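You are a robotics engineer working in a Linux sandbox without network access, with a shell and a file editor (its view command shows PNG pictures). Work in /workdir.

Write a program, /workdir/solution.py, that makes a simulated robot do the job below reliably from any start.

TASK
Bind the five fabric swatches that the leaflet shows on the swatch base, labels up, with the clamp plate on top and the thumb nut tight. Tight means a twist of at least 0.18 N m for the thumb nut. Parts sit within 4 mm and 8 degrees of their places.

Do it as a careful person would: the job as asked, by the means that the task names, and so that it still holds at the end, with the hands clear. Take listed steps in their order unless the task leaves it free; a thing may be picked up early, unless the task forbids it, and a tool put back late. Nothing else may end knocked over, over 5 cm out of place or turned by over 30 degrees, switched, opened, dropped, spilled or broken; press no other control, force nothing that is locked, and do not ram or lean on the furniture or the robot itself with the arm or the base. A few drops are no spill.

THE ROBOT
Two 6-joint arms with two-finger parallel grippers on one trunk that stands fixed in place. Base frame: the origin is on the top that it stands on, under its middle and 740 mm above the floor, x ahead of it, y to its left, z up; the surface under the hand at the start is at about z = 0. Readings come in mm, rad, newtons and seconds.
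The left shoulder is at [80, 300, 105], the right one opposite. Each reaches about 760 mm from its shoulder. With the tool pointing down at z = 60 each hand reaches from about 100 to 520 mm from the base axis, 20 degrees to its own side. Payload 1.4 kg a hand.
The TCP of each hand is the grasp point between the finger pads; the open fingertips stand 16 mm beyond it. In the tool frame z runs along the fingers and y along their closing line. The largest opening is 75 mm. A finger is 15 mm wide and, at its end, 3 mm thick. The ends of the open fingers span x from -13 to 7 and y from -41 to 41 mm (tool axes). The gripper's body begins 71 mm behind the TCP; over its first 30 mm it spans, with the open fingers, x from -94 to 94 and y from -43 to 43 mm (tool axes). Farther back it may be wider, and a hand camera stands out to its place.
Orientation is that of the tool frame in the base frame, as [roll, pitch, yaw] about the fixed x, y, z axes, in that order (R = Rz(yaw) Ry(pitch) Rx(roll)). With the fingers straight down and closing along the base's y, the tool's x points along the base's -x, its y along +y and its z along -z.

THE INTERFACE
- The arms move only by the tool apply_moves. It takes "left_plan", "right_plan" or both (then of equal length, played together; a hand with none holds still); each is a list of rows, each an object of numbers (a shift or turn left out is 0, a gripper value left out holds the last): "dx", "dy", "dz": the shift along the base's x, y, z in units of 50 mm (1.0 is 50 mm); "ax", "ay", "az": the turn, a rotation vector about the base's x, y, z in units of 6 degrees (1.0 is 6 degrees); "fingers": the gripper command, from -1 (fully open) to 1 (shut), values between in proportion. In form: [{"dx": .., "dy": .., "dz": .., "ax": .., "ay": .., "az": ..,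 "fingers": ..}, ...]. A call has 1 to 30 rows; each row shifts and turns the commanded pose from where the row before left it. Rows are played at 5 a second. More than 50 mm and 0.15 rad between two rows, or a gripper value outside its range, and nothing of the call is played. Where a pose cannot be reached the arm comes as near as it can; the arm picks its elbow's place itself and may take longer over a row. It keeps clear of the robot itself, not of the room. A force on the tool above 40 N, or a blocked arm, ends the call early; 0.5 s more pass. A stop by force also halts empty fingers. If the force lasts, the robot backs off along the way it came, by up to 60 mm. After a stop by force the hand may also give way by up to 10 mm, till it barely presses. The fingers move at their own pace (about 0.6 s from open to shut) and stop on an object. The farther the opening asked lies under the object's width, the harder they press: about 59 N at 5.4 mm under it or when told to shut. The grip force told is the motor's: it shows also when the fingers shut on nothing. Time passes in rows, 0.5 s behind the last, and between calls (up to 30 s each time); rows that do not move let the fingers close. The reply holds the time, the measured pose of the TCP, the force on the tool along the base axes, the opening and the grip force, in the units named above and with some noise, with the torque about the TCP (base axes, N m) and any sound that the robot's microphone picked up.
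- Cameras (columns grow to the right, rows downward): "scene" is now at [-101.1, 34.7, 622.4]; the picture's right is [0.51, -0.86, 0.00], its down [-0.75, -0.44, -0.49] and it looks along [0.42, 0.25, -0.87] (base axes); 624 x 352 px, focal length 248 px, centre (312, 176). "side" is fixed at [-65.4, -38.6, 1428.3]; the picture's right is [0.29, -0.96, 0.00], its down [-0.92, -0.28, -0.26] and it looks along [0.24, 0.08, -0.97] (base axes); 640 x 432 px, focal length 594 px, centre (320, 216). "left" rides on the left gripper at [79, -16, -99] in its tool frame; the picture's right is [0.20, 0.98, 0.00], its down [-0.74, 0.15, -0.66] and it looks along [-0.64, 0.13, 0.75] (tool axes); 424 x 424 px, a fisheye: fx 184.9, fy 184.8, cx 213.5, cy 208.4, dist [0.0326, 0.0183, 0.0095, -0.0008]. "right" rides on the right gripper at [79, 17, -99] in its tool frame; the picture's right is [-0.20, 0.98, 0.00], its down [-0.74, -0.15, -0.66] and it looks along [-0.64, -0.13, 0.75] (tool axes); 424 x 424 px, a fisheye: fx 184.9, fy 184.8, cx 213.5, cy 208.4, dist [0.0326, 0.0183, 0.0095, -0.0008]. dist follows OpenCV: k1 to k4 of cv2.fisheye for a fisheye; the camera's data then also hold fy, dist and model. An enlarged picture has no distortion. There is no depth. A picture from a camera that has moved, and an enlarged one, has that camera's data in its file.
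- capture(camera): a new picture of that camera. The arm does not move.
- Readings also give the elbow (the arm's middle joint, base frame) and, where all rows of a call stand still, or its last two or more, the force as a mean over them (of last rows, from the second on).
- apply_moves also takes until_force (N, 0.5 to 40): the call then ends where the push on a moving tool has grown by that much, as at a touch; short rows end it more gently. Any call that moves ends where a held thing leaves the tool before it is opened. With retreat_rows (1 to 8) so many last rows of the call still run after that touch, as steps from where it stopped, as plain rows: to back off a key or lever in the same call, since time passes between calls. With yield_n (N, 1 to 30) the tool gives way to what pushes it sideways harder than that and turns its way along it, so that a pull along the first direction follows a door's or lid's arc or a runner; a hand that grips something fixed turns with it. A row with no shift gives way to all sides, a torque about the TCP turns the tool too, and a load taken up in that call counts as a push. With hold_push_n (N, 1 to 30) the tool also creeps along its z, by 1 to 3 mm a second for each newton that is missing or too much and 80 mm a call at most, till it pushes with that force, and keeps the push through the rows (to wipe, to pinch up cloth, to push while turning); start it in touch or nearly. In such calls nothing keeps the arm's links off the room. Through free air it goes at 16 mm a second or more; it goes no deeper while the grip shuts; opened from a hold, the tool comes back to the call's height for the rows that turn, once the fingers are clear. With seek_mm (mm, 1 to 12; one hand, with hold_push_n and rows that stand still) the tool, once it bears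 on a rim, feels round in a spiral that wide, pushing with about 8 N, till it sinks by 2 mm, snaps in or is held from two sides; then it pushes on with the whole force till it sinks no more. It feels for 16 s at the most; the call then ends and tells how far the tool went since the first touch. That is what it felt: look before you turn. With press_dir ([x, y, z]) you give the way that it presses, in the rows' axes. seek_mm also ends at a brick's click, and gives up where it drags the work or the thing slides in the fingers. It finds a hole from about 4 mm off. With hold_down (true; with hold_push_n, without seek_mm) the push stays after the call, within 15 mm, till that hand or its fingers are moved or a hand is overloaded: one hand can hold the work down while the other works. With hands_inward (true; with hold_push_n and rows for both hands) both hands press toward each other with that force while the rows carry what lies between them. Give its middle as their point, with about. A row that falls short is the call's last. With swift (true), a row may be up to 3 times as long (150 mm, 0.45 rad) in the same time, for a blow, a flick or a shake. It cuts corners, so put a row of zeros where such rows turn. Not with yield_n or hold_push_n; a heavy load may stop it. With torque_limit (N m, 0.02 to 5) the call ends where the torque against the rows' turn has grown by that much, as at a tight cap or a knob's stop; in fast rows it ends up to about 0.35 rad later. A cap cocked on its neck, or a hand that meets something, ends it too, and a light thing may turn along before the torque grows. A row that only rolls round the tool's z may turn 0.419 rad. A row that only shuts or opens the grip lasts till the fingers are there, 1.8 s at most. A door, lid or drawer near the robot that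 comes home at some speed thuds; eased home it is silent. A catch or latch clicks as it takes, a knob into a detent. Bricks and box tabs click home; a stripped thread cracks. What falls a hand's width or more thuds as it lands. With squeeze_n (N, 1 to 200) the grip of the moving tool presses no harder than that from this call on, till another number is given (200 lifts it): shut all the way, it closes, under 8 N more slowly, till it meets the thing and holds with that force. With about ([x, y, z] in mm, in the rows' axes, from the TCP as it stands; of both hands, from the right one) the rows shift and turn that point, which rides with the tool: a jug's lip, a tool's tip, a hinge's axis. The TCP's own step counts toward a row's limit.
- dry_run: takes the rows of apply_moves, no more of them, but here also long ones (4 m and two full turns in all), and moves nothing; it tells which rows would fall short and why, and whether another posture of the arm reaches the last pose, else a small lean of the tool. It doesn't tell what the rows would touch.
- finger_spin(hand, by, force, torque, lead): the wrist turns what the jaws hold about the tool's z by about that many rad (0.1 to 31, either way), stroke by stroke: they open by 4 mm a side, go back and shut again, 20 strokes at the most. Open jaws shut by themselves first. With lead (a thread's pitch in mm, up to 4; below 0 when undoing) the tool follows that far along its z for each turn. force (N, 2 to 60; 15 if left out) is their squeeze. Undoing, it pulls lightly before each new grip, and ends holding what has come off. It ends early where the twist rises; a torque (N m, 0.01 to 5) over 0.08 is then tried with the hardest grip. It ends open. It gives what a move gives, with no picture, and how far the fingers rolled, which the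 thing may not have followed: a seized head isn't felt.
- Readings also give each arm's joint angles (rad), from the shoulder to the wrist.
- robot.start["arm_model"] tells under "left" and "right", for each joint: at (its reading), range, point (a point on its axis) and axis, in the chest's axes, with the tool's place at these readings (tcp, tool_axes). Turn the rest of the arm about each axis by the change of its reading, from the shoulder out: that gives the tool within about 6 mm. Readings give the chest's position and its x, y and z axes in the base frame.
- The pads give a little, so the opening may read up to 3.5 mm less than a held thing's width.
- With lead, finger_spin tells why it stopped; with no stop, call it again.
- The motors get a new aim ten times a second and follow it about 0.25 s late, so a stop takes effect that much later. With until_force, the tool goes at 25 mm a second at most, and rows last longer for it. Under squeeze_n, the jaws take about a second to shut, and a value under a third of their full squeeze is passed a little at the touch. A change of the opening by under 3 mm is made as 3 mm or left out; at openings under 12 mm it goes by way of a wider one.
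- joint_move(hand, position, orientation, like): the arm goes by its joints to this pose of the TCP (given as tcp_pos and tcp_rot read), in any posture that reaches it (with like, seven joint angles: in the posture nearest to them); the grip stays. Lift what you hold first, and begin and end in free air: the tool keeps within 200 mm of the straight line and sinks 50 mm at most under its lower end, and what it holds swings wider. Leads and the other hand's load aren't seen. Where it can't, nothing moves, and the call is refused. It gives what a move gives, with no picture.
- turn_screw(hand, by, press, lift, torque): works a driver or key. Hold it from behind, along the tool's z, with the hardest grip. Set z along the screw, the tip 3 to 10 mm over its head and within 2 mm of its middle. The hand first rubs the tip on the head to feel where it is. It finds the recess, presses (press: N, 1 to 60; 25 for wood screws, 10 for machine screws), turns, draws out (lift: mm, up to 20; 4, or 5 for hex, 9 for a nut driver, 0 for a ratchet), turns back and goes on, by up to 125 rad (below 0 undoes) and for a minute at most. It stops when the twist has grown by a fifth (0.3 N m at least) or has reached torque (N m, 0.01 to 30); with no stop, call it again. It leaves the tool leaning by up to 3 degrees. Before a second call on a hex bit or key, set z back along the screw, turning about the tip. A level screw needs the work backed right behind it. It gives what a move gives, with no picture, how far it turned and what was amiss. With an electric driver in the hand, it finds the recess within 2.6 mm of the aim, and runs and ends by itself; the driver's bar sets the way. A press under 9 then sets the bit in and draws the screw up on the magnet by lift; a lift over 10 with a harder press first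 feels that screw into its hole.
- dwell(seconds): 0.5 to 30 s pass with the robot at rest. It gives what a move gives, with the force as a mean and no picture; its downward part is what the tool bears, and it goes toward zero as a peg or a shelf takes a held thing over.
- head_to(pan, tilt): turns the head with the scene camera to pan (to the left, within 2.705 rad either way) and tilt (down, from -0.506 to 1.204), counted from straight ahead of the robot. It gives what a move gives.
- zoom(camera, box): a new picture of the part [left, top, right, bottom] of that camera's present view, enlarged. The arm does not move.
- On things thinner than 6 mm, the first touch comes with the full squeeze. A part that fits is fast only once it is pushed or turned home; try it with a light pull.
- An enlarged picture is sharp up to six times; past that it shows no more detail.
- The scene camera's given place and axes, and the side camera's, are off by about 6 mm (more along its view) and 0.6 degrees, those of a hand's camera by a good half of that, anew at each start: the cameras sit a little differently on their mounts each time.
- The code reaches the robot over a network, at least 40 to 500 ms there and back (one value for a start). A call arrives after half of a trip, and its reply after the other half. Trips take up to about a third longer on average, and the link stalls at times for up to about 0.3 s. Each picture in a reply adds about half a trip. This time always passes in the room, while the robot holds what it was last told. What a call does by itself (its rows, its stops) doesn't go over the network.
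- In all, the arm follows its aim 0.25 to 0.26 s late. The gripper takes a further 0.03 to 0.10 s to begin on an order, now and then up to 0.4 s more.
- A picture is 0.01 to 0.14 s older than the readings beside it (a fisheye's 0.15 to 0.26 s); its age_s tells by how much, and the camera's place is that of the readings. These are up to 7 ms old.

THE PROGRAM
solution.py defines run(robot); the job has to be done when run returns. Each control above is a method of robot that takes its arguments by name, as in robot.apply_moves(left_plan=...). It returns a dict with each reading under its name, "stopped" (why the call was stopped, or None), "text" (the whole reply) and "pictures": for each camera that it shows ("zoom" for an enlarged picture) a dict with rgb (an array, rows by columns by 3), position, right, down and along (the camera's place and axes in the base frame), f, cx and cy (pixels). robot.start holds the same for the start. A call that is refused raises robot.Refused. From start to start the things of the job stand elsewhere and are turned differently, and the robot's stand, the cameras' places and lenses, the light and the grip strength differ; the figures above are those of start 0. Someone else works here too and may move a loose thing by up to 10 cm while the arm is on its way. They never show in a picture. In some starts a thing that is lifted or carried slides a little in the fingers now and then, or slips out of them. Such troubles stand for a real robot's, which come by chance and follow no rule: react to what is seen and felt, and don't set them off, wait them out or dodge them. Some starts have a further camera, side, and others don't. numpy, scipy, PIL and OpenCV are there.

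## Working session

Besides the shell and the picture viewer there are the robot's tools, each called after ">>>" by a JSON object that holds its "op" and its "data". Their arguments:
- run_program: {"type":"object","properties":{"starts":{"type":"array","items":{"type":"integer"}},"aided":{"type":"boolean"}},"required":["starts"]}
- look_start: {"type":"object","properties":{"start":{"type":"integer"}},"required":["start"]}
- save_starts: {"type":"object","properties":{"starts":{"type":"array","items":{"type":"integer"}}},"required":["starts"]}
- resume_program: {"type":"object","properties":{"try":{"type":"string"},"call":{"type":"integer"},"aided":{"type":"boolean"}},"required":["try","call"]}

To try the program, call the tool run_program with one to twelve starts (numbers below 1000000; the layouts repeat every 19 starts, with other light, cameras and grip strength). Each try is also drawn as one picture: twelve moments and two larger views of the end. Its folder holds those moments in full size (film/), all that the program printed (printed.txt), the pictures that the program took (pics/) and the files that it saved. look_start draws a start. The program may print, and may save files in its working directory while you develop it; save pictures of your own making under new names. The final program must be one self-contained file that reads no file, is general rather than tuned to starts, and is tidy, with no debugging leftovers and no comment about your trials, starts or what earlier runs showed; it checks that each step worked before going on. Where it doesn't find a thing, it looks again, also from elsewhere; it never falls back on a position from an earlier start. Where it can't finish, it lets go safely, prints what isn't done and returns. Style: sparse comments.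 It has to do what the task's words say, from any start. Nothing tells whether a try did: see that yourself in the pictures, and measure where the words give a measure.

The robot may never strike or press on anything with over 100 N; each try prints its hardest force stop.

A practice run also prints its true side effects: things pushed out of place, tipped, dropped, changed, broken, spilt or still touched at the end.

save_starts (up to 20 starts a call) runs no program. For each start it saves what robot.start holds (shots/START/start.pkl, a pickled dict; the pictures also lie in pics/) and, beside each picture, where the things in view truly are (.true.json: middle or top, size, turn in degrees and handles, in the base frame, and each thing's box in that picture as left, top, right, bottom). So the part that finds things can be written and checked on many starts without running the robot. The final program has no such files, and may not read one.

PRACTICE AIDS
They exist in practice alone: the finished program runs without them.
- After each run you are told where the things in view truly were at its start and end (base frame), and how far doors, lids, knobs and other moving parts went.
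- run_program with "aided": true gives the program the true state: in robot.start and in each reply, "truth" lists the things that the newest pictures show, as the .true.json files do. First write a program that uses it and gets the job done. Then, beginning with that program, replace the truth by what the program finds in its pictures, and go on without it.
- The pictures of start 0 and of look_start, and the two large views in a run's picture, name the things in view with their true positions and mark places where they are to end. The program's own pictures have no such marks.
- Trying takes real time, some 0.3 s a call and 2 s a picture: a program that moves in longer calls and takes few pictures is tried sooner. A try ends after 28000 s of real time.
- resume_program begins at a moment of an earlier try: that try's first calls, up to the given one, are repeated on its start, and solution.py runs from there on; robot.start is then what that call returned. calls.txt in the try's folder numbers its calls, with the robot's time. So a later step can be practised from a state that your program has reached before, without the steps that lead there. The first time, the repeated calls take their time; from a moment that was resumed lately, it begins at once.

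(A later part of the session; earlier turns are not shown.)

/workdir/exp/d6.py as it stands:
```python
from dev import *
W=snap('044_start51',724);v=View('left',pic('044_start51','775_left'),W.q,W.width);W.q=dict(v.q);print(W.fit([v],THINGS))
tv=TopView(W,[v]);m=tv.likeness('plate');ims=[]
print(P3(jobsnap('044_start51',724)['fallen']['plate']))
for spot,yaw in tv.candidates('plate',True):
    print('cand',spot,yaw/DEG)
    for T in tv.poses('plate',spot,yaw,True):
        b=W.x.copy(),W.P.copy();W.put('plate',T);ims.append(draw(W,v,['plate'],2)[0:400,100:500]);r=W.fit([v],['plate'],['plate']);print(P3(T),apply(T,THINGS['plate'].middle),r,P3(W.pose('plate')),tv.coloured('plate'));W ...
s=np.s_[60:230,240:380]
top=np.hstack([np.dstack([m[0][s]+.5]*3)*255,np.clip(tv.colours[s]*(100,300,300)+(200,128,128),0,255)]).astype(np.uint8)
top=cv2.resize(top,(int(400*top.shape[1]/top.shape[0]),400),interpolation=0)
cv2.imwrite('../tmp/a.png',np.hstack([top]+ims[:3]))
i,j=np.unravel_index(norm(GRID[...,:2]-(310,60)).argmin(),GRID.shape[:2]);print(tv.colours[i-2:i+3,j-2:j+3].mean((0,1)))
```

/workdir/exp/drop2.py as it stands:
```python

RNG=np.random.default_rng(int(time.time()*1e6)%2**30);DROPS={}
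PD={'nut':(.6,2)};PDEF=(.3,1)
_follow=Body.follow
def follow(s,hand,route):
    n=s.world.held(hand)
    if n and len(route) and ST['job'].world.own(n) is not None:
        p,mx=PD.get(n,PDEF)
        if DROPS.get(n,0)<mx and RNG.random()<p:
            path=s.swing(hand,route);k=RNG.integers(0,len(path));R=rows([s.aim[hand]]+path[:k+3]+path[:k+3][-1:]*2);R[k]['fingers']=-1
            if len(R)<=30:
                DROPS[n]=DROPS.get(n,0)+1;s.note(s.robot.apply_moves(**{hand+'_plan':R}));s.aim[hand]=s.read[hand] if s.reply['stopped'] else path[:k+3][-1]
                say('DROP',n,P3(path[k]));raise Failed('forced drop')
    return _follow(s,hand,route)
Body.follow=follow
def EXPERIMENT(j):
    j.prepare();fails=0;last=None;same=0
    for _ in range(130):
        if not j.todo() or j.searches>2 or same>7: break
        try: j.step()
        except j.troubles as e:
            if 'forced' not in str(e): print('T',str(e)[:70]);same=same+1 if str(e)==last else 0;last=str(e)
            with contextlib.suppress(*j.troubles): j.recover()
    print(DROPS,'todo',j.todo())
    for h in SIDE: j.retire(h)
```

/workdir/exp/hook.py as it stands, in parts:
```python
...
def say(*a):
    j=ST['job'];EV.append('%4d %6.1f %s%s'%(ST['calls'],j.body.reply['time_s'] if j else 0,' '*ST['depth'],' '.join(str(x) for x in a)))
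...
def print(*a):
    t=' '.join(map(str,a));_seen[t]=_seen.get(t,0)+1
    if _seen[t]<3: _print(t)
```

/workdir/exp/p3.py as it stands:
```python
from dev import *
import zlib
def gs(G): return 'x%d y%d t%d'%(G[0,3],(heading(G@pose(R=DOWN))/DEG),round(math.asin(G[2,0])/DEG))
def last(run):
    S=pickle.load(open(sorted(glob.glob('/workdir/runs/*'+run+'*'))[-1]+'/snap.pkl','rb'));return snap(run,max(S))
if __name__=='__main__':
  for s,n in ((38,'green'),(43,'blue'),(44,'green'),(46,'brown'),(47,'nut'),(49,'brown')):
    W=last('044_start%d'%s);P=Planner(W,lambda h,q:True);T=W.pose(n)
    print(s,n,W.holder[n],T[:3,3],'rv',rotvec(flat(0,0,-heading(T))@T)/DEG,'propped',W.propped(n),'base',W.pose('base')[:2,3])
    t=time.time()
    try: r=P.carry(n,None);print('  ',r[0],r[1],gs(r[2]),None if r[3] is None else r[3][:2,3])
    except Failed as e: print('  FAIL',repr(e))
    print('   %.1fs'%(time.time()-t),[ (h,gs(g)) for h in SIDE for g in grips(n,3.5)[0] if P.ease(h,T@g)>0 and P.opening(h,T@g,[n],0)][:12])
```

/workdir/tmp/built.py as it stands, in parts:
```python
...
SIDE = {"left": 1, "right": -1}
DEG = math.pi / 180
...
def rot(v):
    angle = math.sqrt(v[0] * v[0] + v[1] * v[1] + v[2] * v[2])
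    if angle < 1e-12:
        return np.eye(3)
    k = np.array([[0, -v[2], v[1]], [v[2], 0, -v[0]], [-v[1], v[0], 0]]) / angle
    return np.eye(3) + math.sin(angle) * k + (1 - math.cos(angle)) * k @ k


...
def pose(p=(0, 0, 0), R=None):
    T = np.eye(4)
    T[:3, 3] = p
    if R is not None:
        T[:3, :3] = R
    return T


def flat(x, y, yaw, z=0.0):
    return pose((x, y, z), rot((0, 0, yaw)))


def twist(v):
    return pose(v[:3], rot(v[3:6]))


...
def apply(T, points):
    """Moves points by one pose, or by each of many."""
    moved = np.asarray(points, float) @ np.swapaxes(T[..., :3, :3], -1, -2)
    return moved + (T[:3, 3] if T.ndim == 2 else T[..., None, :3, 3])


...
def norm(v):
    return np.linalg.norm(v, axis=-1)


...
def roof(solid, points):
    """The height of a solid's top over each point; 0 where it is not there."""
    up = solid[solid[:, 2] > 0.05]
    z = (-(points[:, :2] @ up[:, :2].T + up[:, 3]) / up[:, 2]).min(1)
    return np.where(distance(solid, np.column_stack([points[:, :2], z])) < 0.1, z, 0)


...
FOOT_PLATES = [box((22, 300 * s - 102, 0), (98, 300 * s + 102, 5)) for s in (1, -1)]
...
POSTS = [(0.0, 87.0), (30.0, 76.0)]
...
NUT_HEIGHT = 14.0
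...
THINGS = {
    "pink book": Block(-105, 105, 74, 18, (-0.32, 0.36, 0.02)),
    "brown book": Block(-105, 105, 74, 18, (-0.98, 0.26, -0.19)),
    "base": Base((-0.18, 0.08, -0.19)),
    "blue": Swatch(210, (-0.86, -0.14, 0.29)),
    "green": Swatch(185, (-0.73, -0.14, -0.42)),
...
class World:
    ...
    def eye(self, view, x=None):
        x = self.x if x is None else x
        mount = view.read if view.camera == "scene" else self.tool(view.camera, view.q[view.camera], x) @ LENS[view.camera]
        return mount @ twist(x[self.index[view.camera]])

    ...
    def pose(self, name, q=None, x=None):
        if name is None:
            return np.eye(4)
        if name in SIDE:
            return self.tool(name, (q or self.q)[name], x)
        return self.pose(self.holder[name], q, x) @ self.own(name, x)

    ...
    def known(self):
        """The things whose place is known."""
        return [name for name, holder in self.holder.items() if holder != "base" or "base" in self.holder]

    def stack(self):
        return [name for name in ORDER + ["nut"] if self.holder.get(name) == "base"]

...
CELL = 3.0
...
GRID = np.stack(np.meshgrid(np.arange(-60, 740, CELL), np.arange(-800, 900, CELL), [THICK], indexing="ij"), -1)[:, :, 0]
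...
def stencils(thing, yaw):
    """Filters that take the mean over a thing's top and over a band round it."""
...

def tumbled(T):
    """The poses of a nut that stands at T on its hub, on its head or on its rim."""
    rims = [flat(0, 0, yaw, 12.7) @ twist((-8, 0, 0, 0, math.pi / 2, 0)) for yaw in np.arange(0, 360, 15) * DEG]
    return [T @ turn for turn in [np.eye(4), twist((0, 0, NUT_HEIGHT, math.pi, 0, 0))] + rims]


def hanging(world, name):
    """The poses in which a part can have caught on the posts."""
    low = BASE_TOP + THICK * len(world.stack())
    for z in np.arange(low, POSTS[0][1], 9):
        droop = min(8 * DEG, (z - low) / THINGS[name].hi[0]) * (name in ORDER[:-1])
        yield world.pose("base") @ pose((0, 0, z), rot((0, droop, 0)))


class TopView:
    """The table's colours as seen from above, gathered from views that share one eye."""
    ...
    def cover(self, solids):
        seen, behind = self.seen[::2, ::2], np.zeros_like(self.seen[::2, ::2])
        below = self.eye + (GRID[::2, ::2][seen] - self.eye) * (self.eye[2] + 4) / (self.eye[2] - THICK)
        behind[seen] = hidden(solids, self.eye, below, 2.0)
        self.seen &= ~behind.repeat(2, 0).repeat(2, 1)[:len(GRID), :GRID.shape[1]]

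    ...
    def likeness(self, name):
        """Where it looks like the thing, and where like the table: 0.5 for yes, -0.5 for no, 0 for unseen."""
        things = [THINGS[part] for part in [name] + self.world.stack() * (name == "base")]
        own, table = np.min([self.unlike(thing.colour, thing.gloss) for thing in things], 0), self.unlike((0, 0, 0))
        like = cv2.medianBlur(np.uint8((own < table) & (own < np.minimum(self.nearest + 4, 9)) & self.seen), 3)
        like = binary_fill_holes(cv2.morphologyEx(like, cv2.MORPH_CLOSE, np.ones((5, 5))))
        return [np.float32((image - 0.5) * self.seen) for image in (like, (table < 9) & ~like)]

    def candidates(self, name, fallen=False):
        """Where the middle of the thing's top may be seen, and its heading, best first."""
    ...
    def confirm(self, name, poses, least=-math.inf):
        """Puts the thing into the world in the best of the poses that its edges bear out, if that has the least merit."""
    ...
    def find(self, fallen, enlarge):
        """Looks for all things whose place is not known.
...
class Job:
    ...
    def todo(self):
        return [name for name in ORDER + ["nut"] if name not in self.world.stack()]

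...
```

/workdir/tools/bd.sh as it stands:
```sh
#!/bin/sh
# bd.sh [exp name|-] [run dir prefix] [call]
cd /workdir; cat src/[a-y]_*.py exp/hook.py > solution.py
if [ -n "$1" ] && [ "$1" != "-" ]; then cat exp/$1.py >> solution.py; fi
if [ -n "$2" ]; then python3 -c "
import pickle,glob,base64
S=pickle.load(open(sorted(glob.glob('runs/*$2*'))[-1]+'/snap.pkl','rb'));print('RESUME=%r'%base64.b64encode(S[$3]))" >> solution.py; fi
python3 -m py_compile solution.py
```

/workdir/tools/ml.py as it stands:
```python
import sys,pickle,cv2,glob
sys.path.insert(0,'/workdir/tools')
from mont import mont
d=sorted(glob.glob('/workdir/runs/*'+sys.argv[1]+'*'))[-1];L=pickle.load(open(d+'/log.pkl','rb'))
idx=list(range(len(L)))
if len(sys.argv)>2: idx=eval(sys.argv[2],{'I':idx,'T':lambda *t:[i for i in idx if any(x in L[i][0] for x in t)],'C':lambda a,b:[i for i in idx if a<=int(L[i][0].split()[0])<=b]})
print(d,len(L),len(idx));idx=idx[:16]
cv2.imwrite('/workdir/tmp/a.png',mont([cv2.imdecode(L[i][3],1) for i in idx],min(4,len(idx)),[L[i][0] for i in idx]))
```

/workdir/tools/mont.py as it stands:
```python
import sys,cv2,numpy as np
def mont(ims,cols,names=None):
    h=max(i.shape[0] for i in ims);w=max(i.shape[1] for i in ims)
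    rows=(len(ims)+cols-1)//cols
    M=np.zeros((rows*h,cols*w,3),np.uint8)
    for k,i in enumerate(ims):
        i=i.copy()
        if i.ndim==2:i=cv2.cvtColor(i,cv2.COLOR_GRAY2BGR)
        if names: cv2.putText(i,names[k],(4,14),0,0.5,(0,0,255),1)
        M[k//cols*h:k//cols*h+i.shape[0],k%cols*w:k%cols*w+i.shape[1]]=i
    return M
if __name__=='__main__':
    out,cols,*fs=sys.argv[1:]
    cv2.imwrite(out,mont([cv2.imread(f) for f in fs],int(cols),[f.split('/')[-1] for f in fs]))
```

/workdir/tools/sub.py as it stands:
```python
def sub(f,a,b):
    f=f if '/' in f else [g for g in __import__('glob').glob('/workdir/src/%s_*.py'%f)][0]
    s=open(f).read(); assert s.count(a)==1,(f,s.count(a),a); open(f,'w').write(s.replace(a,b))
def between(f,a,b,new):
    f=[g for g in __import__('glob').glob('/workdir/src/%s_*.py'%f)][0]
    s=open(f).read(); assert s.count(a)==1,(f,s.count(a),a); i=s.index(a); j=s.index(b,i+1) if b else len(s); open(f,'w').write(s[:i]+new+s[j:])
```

View /workdir/tmp/a.png

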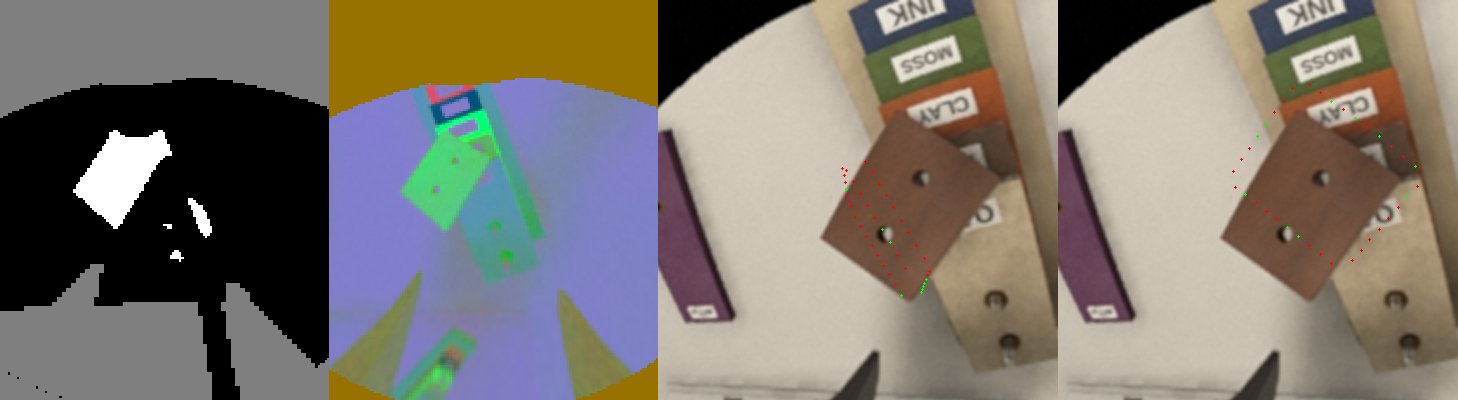

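```bash
cd /workdir; python3 - <<'E'
import sys;sys.path.insert(0,'tools')
from sub import *
between('d','def stencils(thing, yaw):','def tumbled','''def stencils(thing, yaw, scale):
    """Filters that take the mean over a thing's top and over a band round it."""
    half = scale * (thing.hi - thing.lo)[:2] / 2
    n = int((norm(half) + 14) / CELL)
    cells = np.stack(np.meshgrid(*[np.arange(-n, n + 1) * CELL] * 2, indexing="ij"), -1) @ rot((0, 0, yaw))[:2, :2]
    beyond = (abs(cells) - half).max(-1) if thing.periods else norm(cells) - half[0]
    return [np.float32(part / part.sum()) for part in (beyond < -1, (beyond > 3) & (beyond < 12))]


def resting(thing, T, supports):
    """The ways in which a thing can come to lie on the supports if it is let down about over the pose T."""
    middle, spans = thing.middle * (1, 1, 0), zip(thing.lo[:2] + 3, thing.hi[:2] - 3)
    under = np.array(list(itertools.product(*(np.linspace(a, b, int((b - a) / 4) + 2) for a, b in spans), [0])))
    heights = np.max([roof(solid, apply(T, under)) for solid in supports], 0)
    for x, y in ((0, 0), (7, 0), (-7, 0), (0, 7), (0, -7))[:5 if heights.any() else 1]:
        a, b, z = linprog((x, y, 1), middle - under - (0, 0, 1), -heights, bounds=(None, None)).x
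        yield T @ pose(middle + (0, 0, z), rot((math.atan(b), -math.atan(a), 0))) @ pose(-middle)


''')
between('d','    def candidates(self, name, fallen=False):','    def coloured','''    def candidates(self, name, fall=None):
        """Where the middle of the thing's top may be seen, and its heading, best first.

        One that left the hand at the pose fall is near there, unless it rolls, and may lie high.
        """
        thing, maps, scales, least = THINGS[name], self.likeness(name), [1], 0.62
        if name == "base" and self.world.stack():
            least = 0.5
        if fall is not None:
            maps[0][norm((GRID - apply(fall, thing.middle))[..., :2]) > (2000 if name == "nut" else 330)] = -0.5
            maps[1], least = -maps[0], 0.5
            scales = np.arange(1, min(1.8, self.eye[2] / (self.eye[2] - 70)) + 0.05, 0.15)
        rows, columns = np.nonzero(cv2.blur(maps[0], (5, 5)) > 0.15)
        if not len(rows):
            return
        part = np.s_[max(rows.min() - 30, 0):rows.max() + 30, max(columns.min() - 30, 0):columns.max() + 30]
        forms = list(itertools.product(np.arange(0, 180, 5) * DEG if thing.periods else [0.0], scales))
        merits = np.stack([sum(cv2.filter2D(image[part], -1, stencil, borderType=cv2.BORDER_CONSTANT)
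                               for image, stencil in zip(maps, stencils(thing, *form))) for form in forms], -1)
        for _ in range(3):
            i, j, k = np.unravel_index(merits.argmax(), merits.shape)
            if merits[i, j, k] < least:
                return
            yield GRID[part][i, j], forms[k][0]
            merits[norm(GRID[part] - GRID[part][i, j]) < 0.4 * norm(thing.hi - thing.lo)] = 0

    def poses(self, name, spot, yaw, fallen=False):
        """The poses in which a thing is seen at that spot. One that has fallen may rest on others."""
        thing, world = THINGS[name], self.world
        solids = [world.solids(other) for other in world.known() if other != name and world.holder[other] not in SIDE]
        bodies, posts = FOOT_PLATES + [parts[0] for parts in solids], [post for parts in solids for post in parts[1:]]
        middle, heights = thing.middle * (1, 1, 0), np.arange(0, 90, 6) if fallen else [0]
        for turn in (0, math.pi)[:1 + (thing.periods == 1)]:
            tops = [spot + (self.eye - spot) * (z + thing.hi[2] - spot[2]) / (self.eye[2] - spot[2]) for z in heights]
            options = [flat(x, y, yaw + turn) @ pose(-middle) for x, y, _ in tops]
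            if fallen:
                rests = [(abs(apply(S, middle)[2] - z) + 2 * (k > 0), S) for T, z in zip(options, heights)
                         for supports in (bodies, bodies + posts) for k, S in enumerate(resting(thing, T, supports))]
                options = []
                for miss, T in sorted(rests, key=lambda rest: rest[0]):
                    if miss < 7 and all(abs(apply(T - S, thing.footprint)).max() > 7 for S in options):
                        options.append(T)
            for T in options[:2 if name == "nut" else 6]:
                yield from tumbled(T) if fallen and name == "nut" else [T]

''')
between('d','    def find(self, fallen, enlarge):',None,'''    def find(self, fallen, enlarge):
        """Looks for all things whose place is not known.

        fallen gives the poses at which parts left the hand; enlarge takes a close-up of some points.
        """
        world, whole = self.world, self.seen.copy()
        self.cover([solid for name in world.known() for solid in world.solids(name)])
        for name in THINGS:
            if name not in world.holder and name not in fallen:
                any(self.confirm(name, self.poses(name, *candidate)) for candidate in self.candidates(name))
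        self.seen = whole
        for name, fall in fallen.items():
            if name in world.holder or "base" not in world.holder:
                continue
            tries = [(spot, self.poses(name, spot, yaw, True)) for spot, yaw in self.candidates(name, fall)]
            post = apply(world.pose("base"), (0, 0, POSTS[0][1]))
            if norm((fall[:3, 3] - post)[:2]) < 45:
                tries.insert(0, (post, hanging(world, name)))
            for spot, poses in tries:
                judge, least = (TopView(world, [enlarge([spot])]), 34) if name == "nut" else (self, -math.inf)
                if judge.confirm(name, poses, least):
                    break
''')
E
cd exp; export OMP_NUM_THREADS=1; sed -i "s/tv.candidates('plate',True)/tv.candidates('plate',jobsnap('044_start51',724)['fallen']['plate'])/" d6.py; time python3 d6.py
```

```text
{'green': True, 'orange': True, 'purple': True, 'brown': False, 'cream': True, 'base': True}
(369.2,121.9,109.3|173 s2)
cand [348.  64.  10.] 145.0
(335.9,70.7,69.9|143 s21) [322.4   78.84  71.66] {'plate': True} (335.4,73.4,68.9|147 s22) True
(335.7,77.5,58.1|170 s71) [324.57  74.85  69.04] {'plate': False} (335.7,77.5,58.1|170 s71) True
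(336.4,70.9,68.0|145 s0) [324.07  79.54  73.  ] {'plate': True} (334.5,72.9,66.0|147 s1) True
(334.1,78.3,57.8|173 s70) [325.44  75.06  70.62] {'plate': False} (334.1,78.3,57.8|173 s70) True
(339.8,74.1,50.3|167 s66) [329.1   72.21  61.83] {'plate': False} (339.8,74.1,50.3|167 s66) True
(334.2,72.4,65.5|145 s23) [320.75  79.33  70.09] {'plate': True} (335.4,73.7,67.7|148 s22) True
cand [318.  85.  10.] 145.0
(315.8,84.8,65.1|143 s22) [302.36  92.98  66.6 ] {'plate': False} (315.8,84.8,65.1|143 s22) True
[-0.8   0.29 -0.18]
real	0m2.409s
user	0m2.290s
sys	0m0.112s
```

```bash
cd /workdir; grep -v "== step\|recover\| dry\|route\|inspect\|peck\|steer\|SOUND" runs/044_start40/events.txt | grep -A75 -m1 "DROP nut" | cut -c1-150 | sed 's/| lost brown book//; s/study \(left\|right\|scene\)[a-zB ]*propped/st \1 propped/'; echo; grep -v "== step\|recover\| dry\|route\|inspect" runs/044_start43/events.txt | tail -14 | cut -c1-170
```

```text
 682  742.4  DROP nut (158.9,-65.4,69.7|-148.4)
 682  742.4  FAIL forced drop
 683  743.6  lose nut
 683  743.6 search
 686  745.9   confirm nut 52 False
 688  745.9   confirm nut 26 False
 688  745.9  study left bas blu pur bro cre pla  nut
 699  756.8   confirm nut 26 True (128.6,-74.4,0.0|-0.0) slope 0
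 699  756.8  study scene gre ora pur bro cre pla bas blu gre pB bB nut | lost
 783  756.8 take nut left (0.0,0.0,18.0|-0.0)
 788  792.0   confirm nut 27 True (129.3,-74.1,-0.0|-0.1) slope 0
 796  802.8  round [ 0.09  0.72 -0.55] F [1.2, -0.4, 2.9] trim [-2.86 -3.86  0.48]
 797  804.2  fingers 0 -> 24.8 58.2
 798  806.3 sight nut left
 799  812.0  DROP nut (196.5,21.9,93.7|116.9)
 799  812.0  FAIL forced drop
 800  813.2  lose nut
 800  813.2 search
 803  815.5   confirm nut 26 True (193.6,-4.1,18.6|-0.9) slope 122
 803  815.5  study left bas gre pur cre pla nut | lost propped nut (193.6,-4.1,18.6|-0.9) slope 122
 803  815.5 push nut
 803  815.5  lose nut
 803  815.5  FAIL no hand can take the nut part or push it free
 804  822.2 search
 807  823.5   confirm nut 26 True (193.6,-4.0,18.1|-2.1) slope 121
 807  823.5  study left bas gre pur cre pla nut | lost propped nut (193.6,-4.0,18.1|-2.1) slope 121
 807  823.5 push nut
 807  823.5  lose nut
 807  823.5  FAIL no hand can take the nut part or push it free
 808  829.8 search
 811  831.0   confirm nut 26 True (193.3,-4.0,19.0|-2.3) slope 123
 811  831.0  study left bas gre pur cre pla nut | lost propped nut (193.3,-4.0,19.0|-2.3) slope 123
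 811  831.0 push nut
 811  831.0  lose nut
 811  831.0  FAIL no hand can take the nut part or push it free
 812  837.9 search
 815  839.2   confirm nut 78 True (194.0,10.4,10.3|-86.5) slope 87
 815  839.2  study left bas gre pur cre pla nut | lost propped nut (194.0,10.4,10.3|-86.5) slope 87
 815  839.2 take nut left (-9.0,0.0,9.4|179.9)
 819  854.5   confirm nut 79 True (195.2,6.8,10.1|-83.1) slope 59
 819  854.5   FAIL the nut part has been moved
 821  866.0 take nut left (-9.6,0.1,12.0|179.5)
 825  869.3   confirm nut 79 True (193.0,-4.9,22.0|-96.3) slope 140
 825  869.3   FAIL the nut part has been moved
 826  879.4 push nut
 826  879.4  lose nut
 826  879.4  FAIL no hand can take the nut part or push it free
 827  881.6 search
 830  884.3   confirm nut 26 False
 831  884.3   confirm nut 78 True (194.6,7.0,9.2|-3.6) slope 60
 831  884.3  study left bas gre pur cre pla nut | lost propped nut (194.6,7.0,9.2|-3.6) slope 60
 831  884.3 take nut right (0.2,5.4,18.5|-92.2)
 837  911.3   confirm nut 27 True (195.8,12.1,5.2|-4.2) slope 63
 837  911.3   FAIL there is no room round the nut part
 838  916.2 push nut
 838  916.2  lose nut
 838  916.2  FAIL no hand can take the nut part or push it free
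 839  918.5 search
 842  921.1   confirm nut 26 True (191.8,5.9,11.2|-66.5) slope 89
 842  921.1  study right bas blu bro cre pla nut | lost propped nut (191.8,5.9,11.2|-66.5) slope 89
 842  921.1 push nut
 842  921.1  lose nut
 842  921.1  FAIL no hand can take the nut part or push it free
 843  926.7 search
 845  926.7   confirm nut 26 True (191.4,4.6,12.7|108.8) slope 90
 845  926.7  study right bas blu bro cre pla nut | lost propped nut (191.4,4.6,12.7|108.8) slope 90
 845  926.7 push nut
 845  926.7  lose nut
 845  926.7  FAIL no hand can take the nut part or push it free
 846  932.4 search
 848  932.4   confirm nut 26 True (191.3,4.8,12.2|-69.1) slope 89
 848  932.4  study right bas blu bro cre pla nut | lost propped nut (191.3,4.8,12.2|-69.1) slope 89
 848  932.4 push nut
 848  932.4  lose nut
 848  932.4  FAIL no hand can take the nut part or push it free
 849  937.9 search

  51   75.1  fingers 0 -> 56.1 52.9
  52   77.3 sight blue left
  54   80.6  study left bas blu ora pur cre | lost brown book grey
  57   82.7  study left bas blu gre ora pur cre | lost brown book grey
  60   86.9  DROP blue (371.9,246.3,118.6|-178.9)
  60   86.9  FAIL forced drop
  61   88.1  lose blue
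  61   88.1 search
  63   89.7  study left bas gre ora pur cre blu | lost brown book grey propped blue (220.3,238.5,14.7|1.7) slope 40
  63   89.7 push blue
  63   89.7  lose blue
  63   89.7  FAIL no hand can take the blue part or push it free
  64   93.0 search
  65   93.0  study left bas gre ora pur cre blu | lost brown book grey propped blue (388.2,241.1,7.7|-178.2) slope 31
```

```bash
cd /workdir; grep -v "== step\|recover\| dry\|route\|inspect\|peck\|steer\|SOUND\|lose\|search\|study" runs/044_start40/events.txt | awk '$1>=849' | cut -c1-130 | head -40;  python3 tools/ml.py 044_start40 '[i for i in C(803,900) if i in T("conf")][:16]'; python3 -c "
import cv2;a=cv2.imread('tmp/a.png');cv2.imwrite('tmp/a.png',cv2.resize(a,None,fx=1200/a.shape[1],fy=1200/a.shape[1],interpolation=cv2.INTER_AREA))"
```

```text
 851  937.9   confirm nut 26 True (191.5,4.8,12.1|-23.6) slope 90
 851  937.9 push nut
 851  937.9  FAIL no hand can take the nut part or push it free
 854  943.3   confirm nut 26 True (194.5,-3.4,-0.0|-0.0) slope 0
 854  943.3 take nut left (0.0,0.0,18.0|80.0)
 860  967.7   confirm nut 53 True (193.8,-5.5,20.1|-2.4) slope 134
 860  967.7   FAIL the nut part has been moved
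 862  976.5 take nut left (0.5,-8.6,3.8|-86.8)
 866  979.4   confirm nut 79 True (193.4,-5.6,21.7|-3.7) slope 141
 866  979.4   FAIL there is no room round the nut part
 867  989.7 push nut
 867  989.7  FAIL no hand can take the nut part or push it free
 871  994.8   confirm nut 78 True (194.5,8.0,12.8|-3.6) slope 60
 872  994.8 take nut left (0.4,7.8,13.5|87.1)
 876 1006.9   confirm nut 53 True (195.2,7.4,11.4|-5.0) slope 62
 884 1020.7  round [-0.23 -0.17 -0.17] F [1.5, 0.1, 2.4] trim [ 0.74 -2.41  0.66]
 885 1022.5  fingers 0 -> 24.5 57.7
 886 1024.5 put_down nut left (191.8,-89.2,2.1|71.2)
 900 1042.5   confirm nut 26 True (191.2,-91.0,0.0|0.0) slope 0
 952 1042.5 take nut left (0.0,0.0,18.0|-140.0)
 957 1061.6   confirm nut 27 True (191.2,-90.4,-0.0|0.1) slope 0
 964 1072.1  round [-0.79 -1.02 -0.43] F [0.3, 0.0, 2.3] trim [ 0.56 -1.46 -0.28]
 965 1073.6  fingers 0 -> 24.1 57.8
 966 1075.9 sight nut left
1010 1121.9 start_nut left
1013 1131.9  turn 4 -236 Tz 0.1 w 24.1 z 84.0
/workdir/runs/044_start40 114 16
```

View /workdir/tmp/a.png

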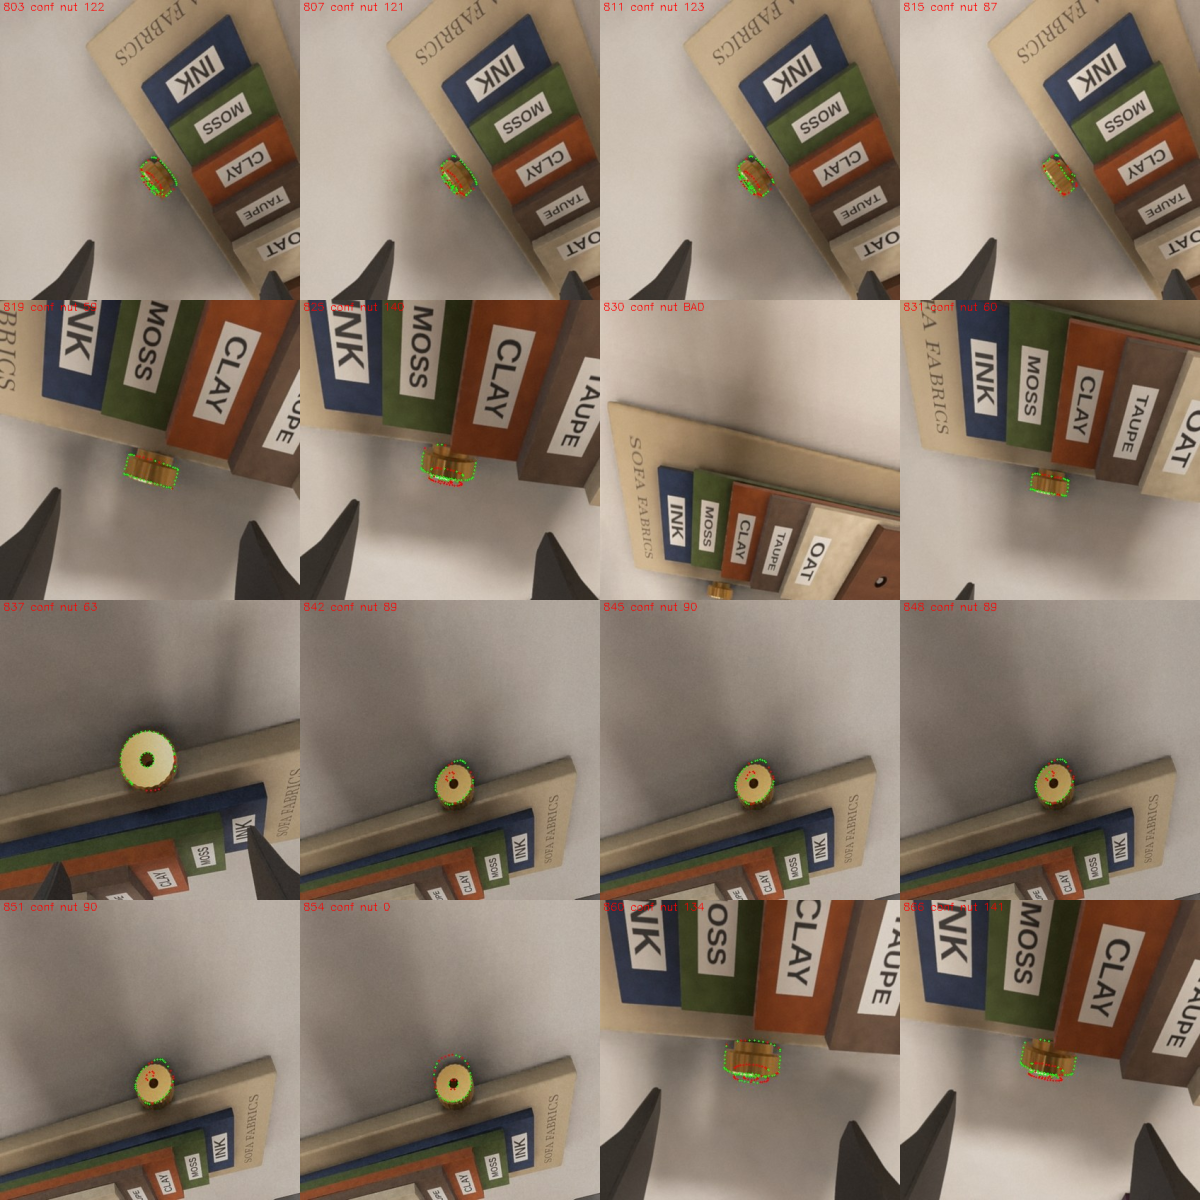

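```bash
cd /workdir; python3 - <<'E'
import sys;sys.path.insert(0,'tools')
from sub import *
between('d','def tumbled(T):','def hanging','''def tumbled(T):
    """The poses of a nut that stands at T on its hub or its head, or on its rim, upright or leaning on something."""
    rims = [flat(0, 0, yaw, 12.7) @ twist((0, 0, 0, 0, lean * DEG, 0)) @ pose((0, 0, -8))
            for lean, step in ((90, 15), (65, 30)) for yaw in np.arange(0, 360, step) * DEG]
    return [T @ turn for turn in [np.eye(4), twist((0, 0, NUT_HEIGHT, math.pi, 0, 0))] + rims]


''')
sub('d','''                rests = [(abs(apply(S, middle)[2] - z) + 2 * (k > 0), S) for T, z in zip(options, heights)
                         for supports in (bodies, bodies + posts) for k, S in enumerate(resting(thing, T, supports))]
''','''                rests = [(abs(apply(S, middle)[2] - z) + 2 * (k > 0), S) for T, z in zip(options, heights)
                         for supports in grounds for k, S in enumerate(resting(thing, T, supports))]
''')
sub('d','''        bodies, posts = FOOT_PLATES + [parts[0] for parts in solids], [post for parts in solids for post in parts[1:]]
''','''        bodies, posts = FOOT_PLATES + [parts[0] for parts in solids], [post for parts in solids for post in parts[1:]]
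        grounds = bodies, FOOT_PLATES if name == "nut" else bodies + posts
''')
E
cat >> exp/hook.py <<'E'
FINDS=[];_find=TopView.find
def find(s,fallen,enlarge):
    want={n:T for n,T in fallen.items() if n not in s.world.holder}
    if want and len(FINDS)<40:
        FINDS.append((ST['calls'],[{k:v for k,v in w.__dict__.items() if k not in('smooth','tensor')} for w in s.views],want,zlib.compress(pickle.dumps(s.world.__dict__))));pickle.dump(FINDS,open('finds.pkl','wb'))
    return _find(s,fallen,enlarge)
TopView.find=find
E
python3 - <<'E'
s=open('/workdir/exp/drop2.py').read()
s=s.replace("print('T',str(e)[:70]);","say('T',e);n=ST['T']=ST.get('T',0)+1;")
s=s.replace("print(DROPS,'todo',j.todo())","print(len(DROPS),'T',ST.get('T',0),'todo',j.todo(),last if j.todo() else '')")
open('/workdir/exp/drop2.py','w').write(s)
E
tools/bd.sh drop2; cd exp; OMP_NUM_THREADS=1 python3 p3.py | cut -c1-110 | grep -v "s \[" 
```

```text
38 green None [345.08 206.82  32.51] rv [ 3.69  8.57 -0.28] propped True base [423.12 202.06]
   green left x42 y0 t-12 [188.37 -37.79]
43 blue None [388.2  241.11   7.7 ] rv [30.89 -2.75  0.76] propped True base [393.38 189.18]
   blue left x170 y180 t0 [359.98  80.85]
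44 green None [432.44 244.56  10.22] rv [20.04  0.1  -0.02] propped True base [406.64 184.42]
   green left x-2 y180 t-12 [392.48 298.93]
46 brown None [380.93 106.8   33.13] rv [-53.77  -1.47  -0.74] propped True base [411.85 158.82]
   brown right x97 y180 t-12 [377.11  17.84]
47 nut None [ 400.34 -135.96   79.7 ] rv [ 0.08 -0.02  0.  ] propped True base [ 397.67 -131.33]
   nut right x3 y-160 t-18 [ 396.37 -231.86]
49 brown None [440.52  65.24  26.46] rv [-34.2   -4.47  -1.38] propped True base [390.81 111.82]
   brown right x97 y180 t-12 [289.99 -20.2 ]
```

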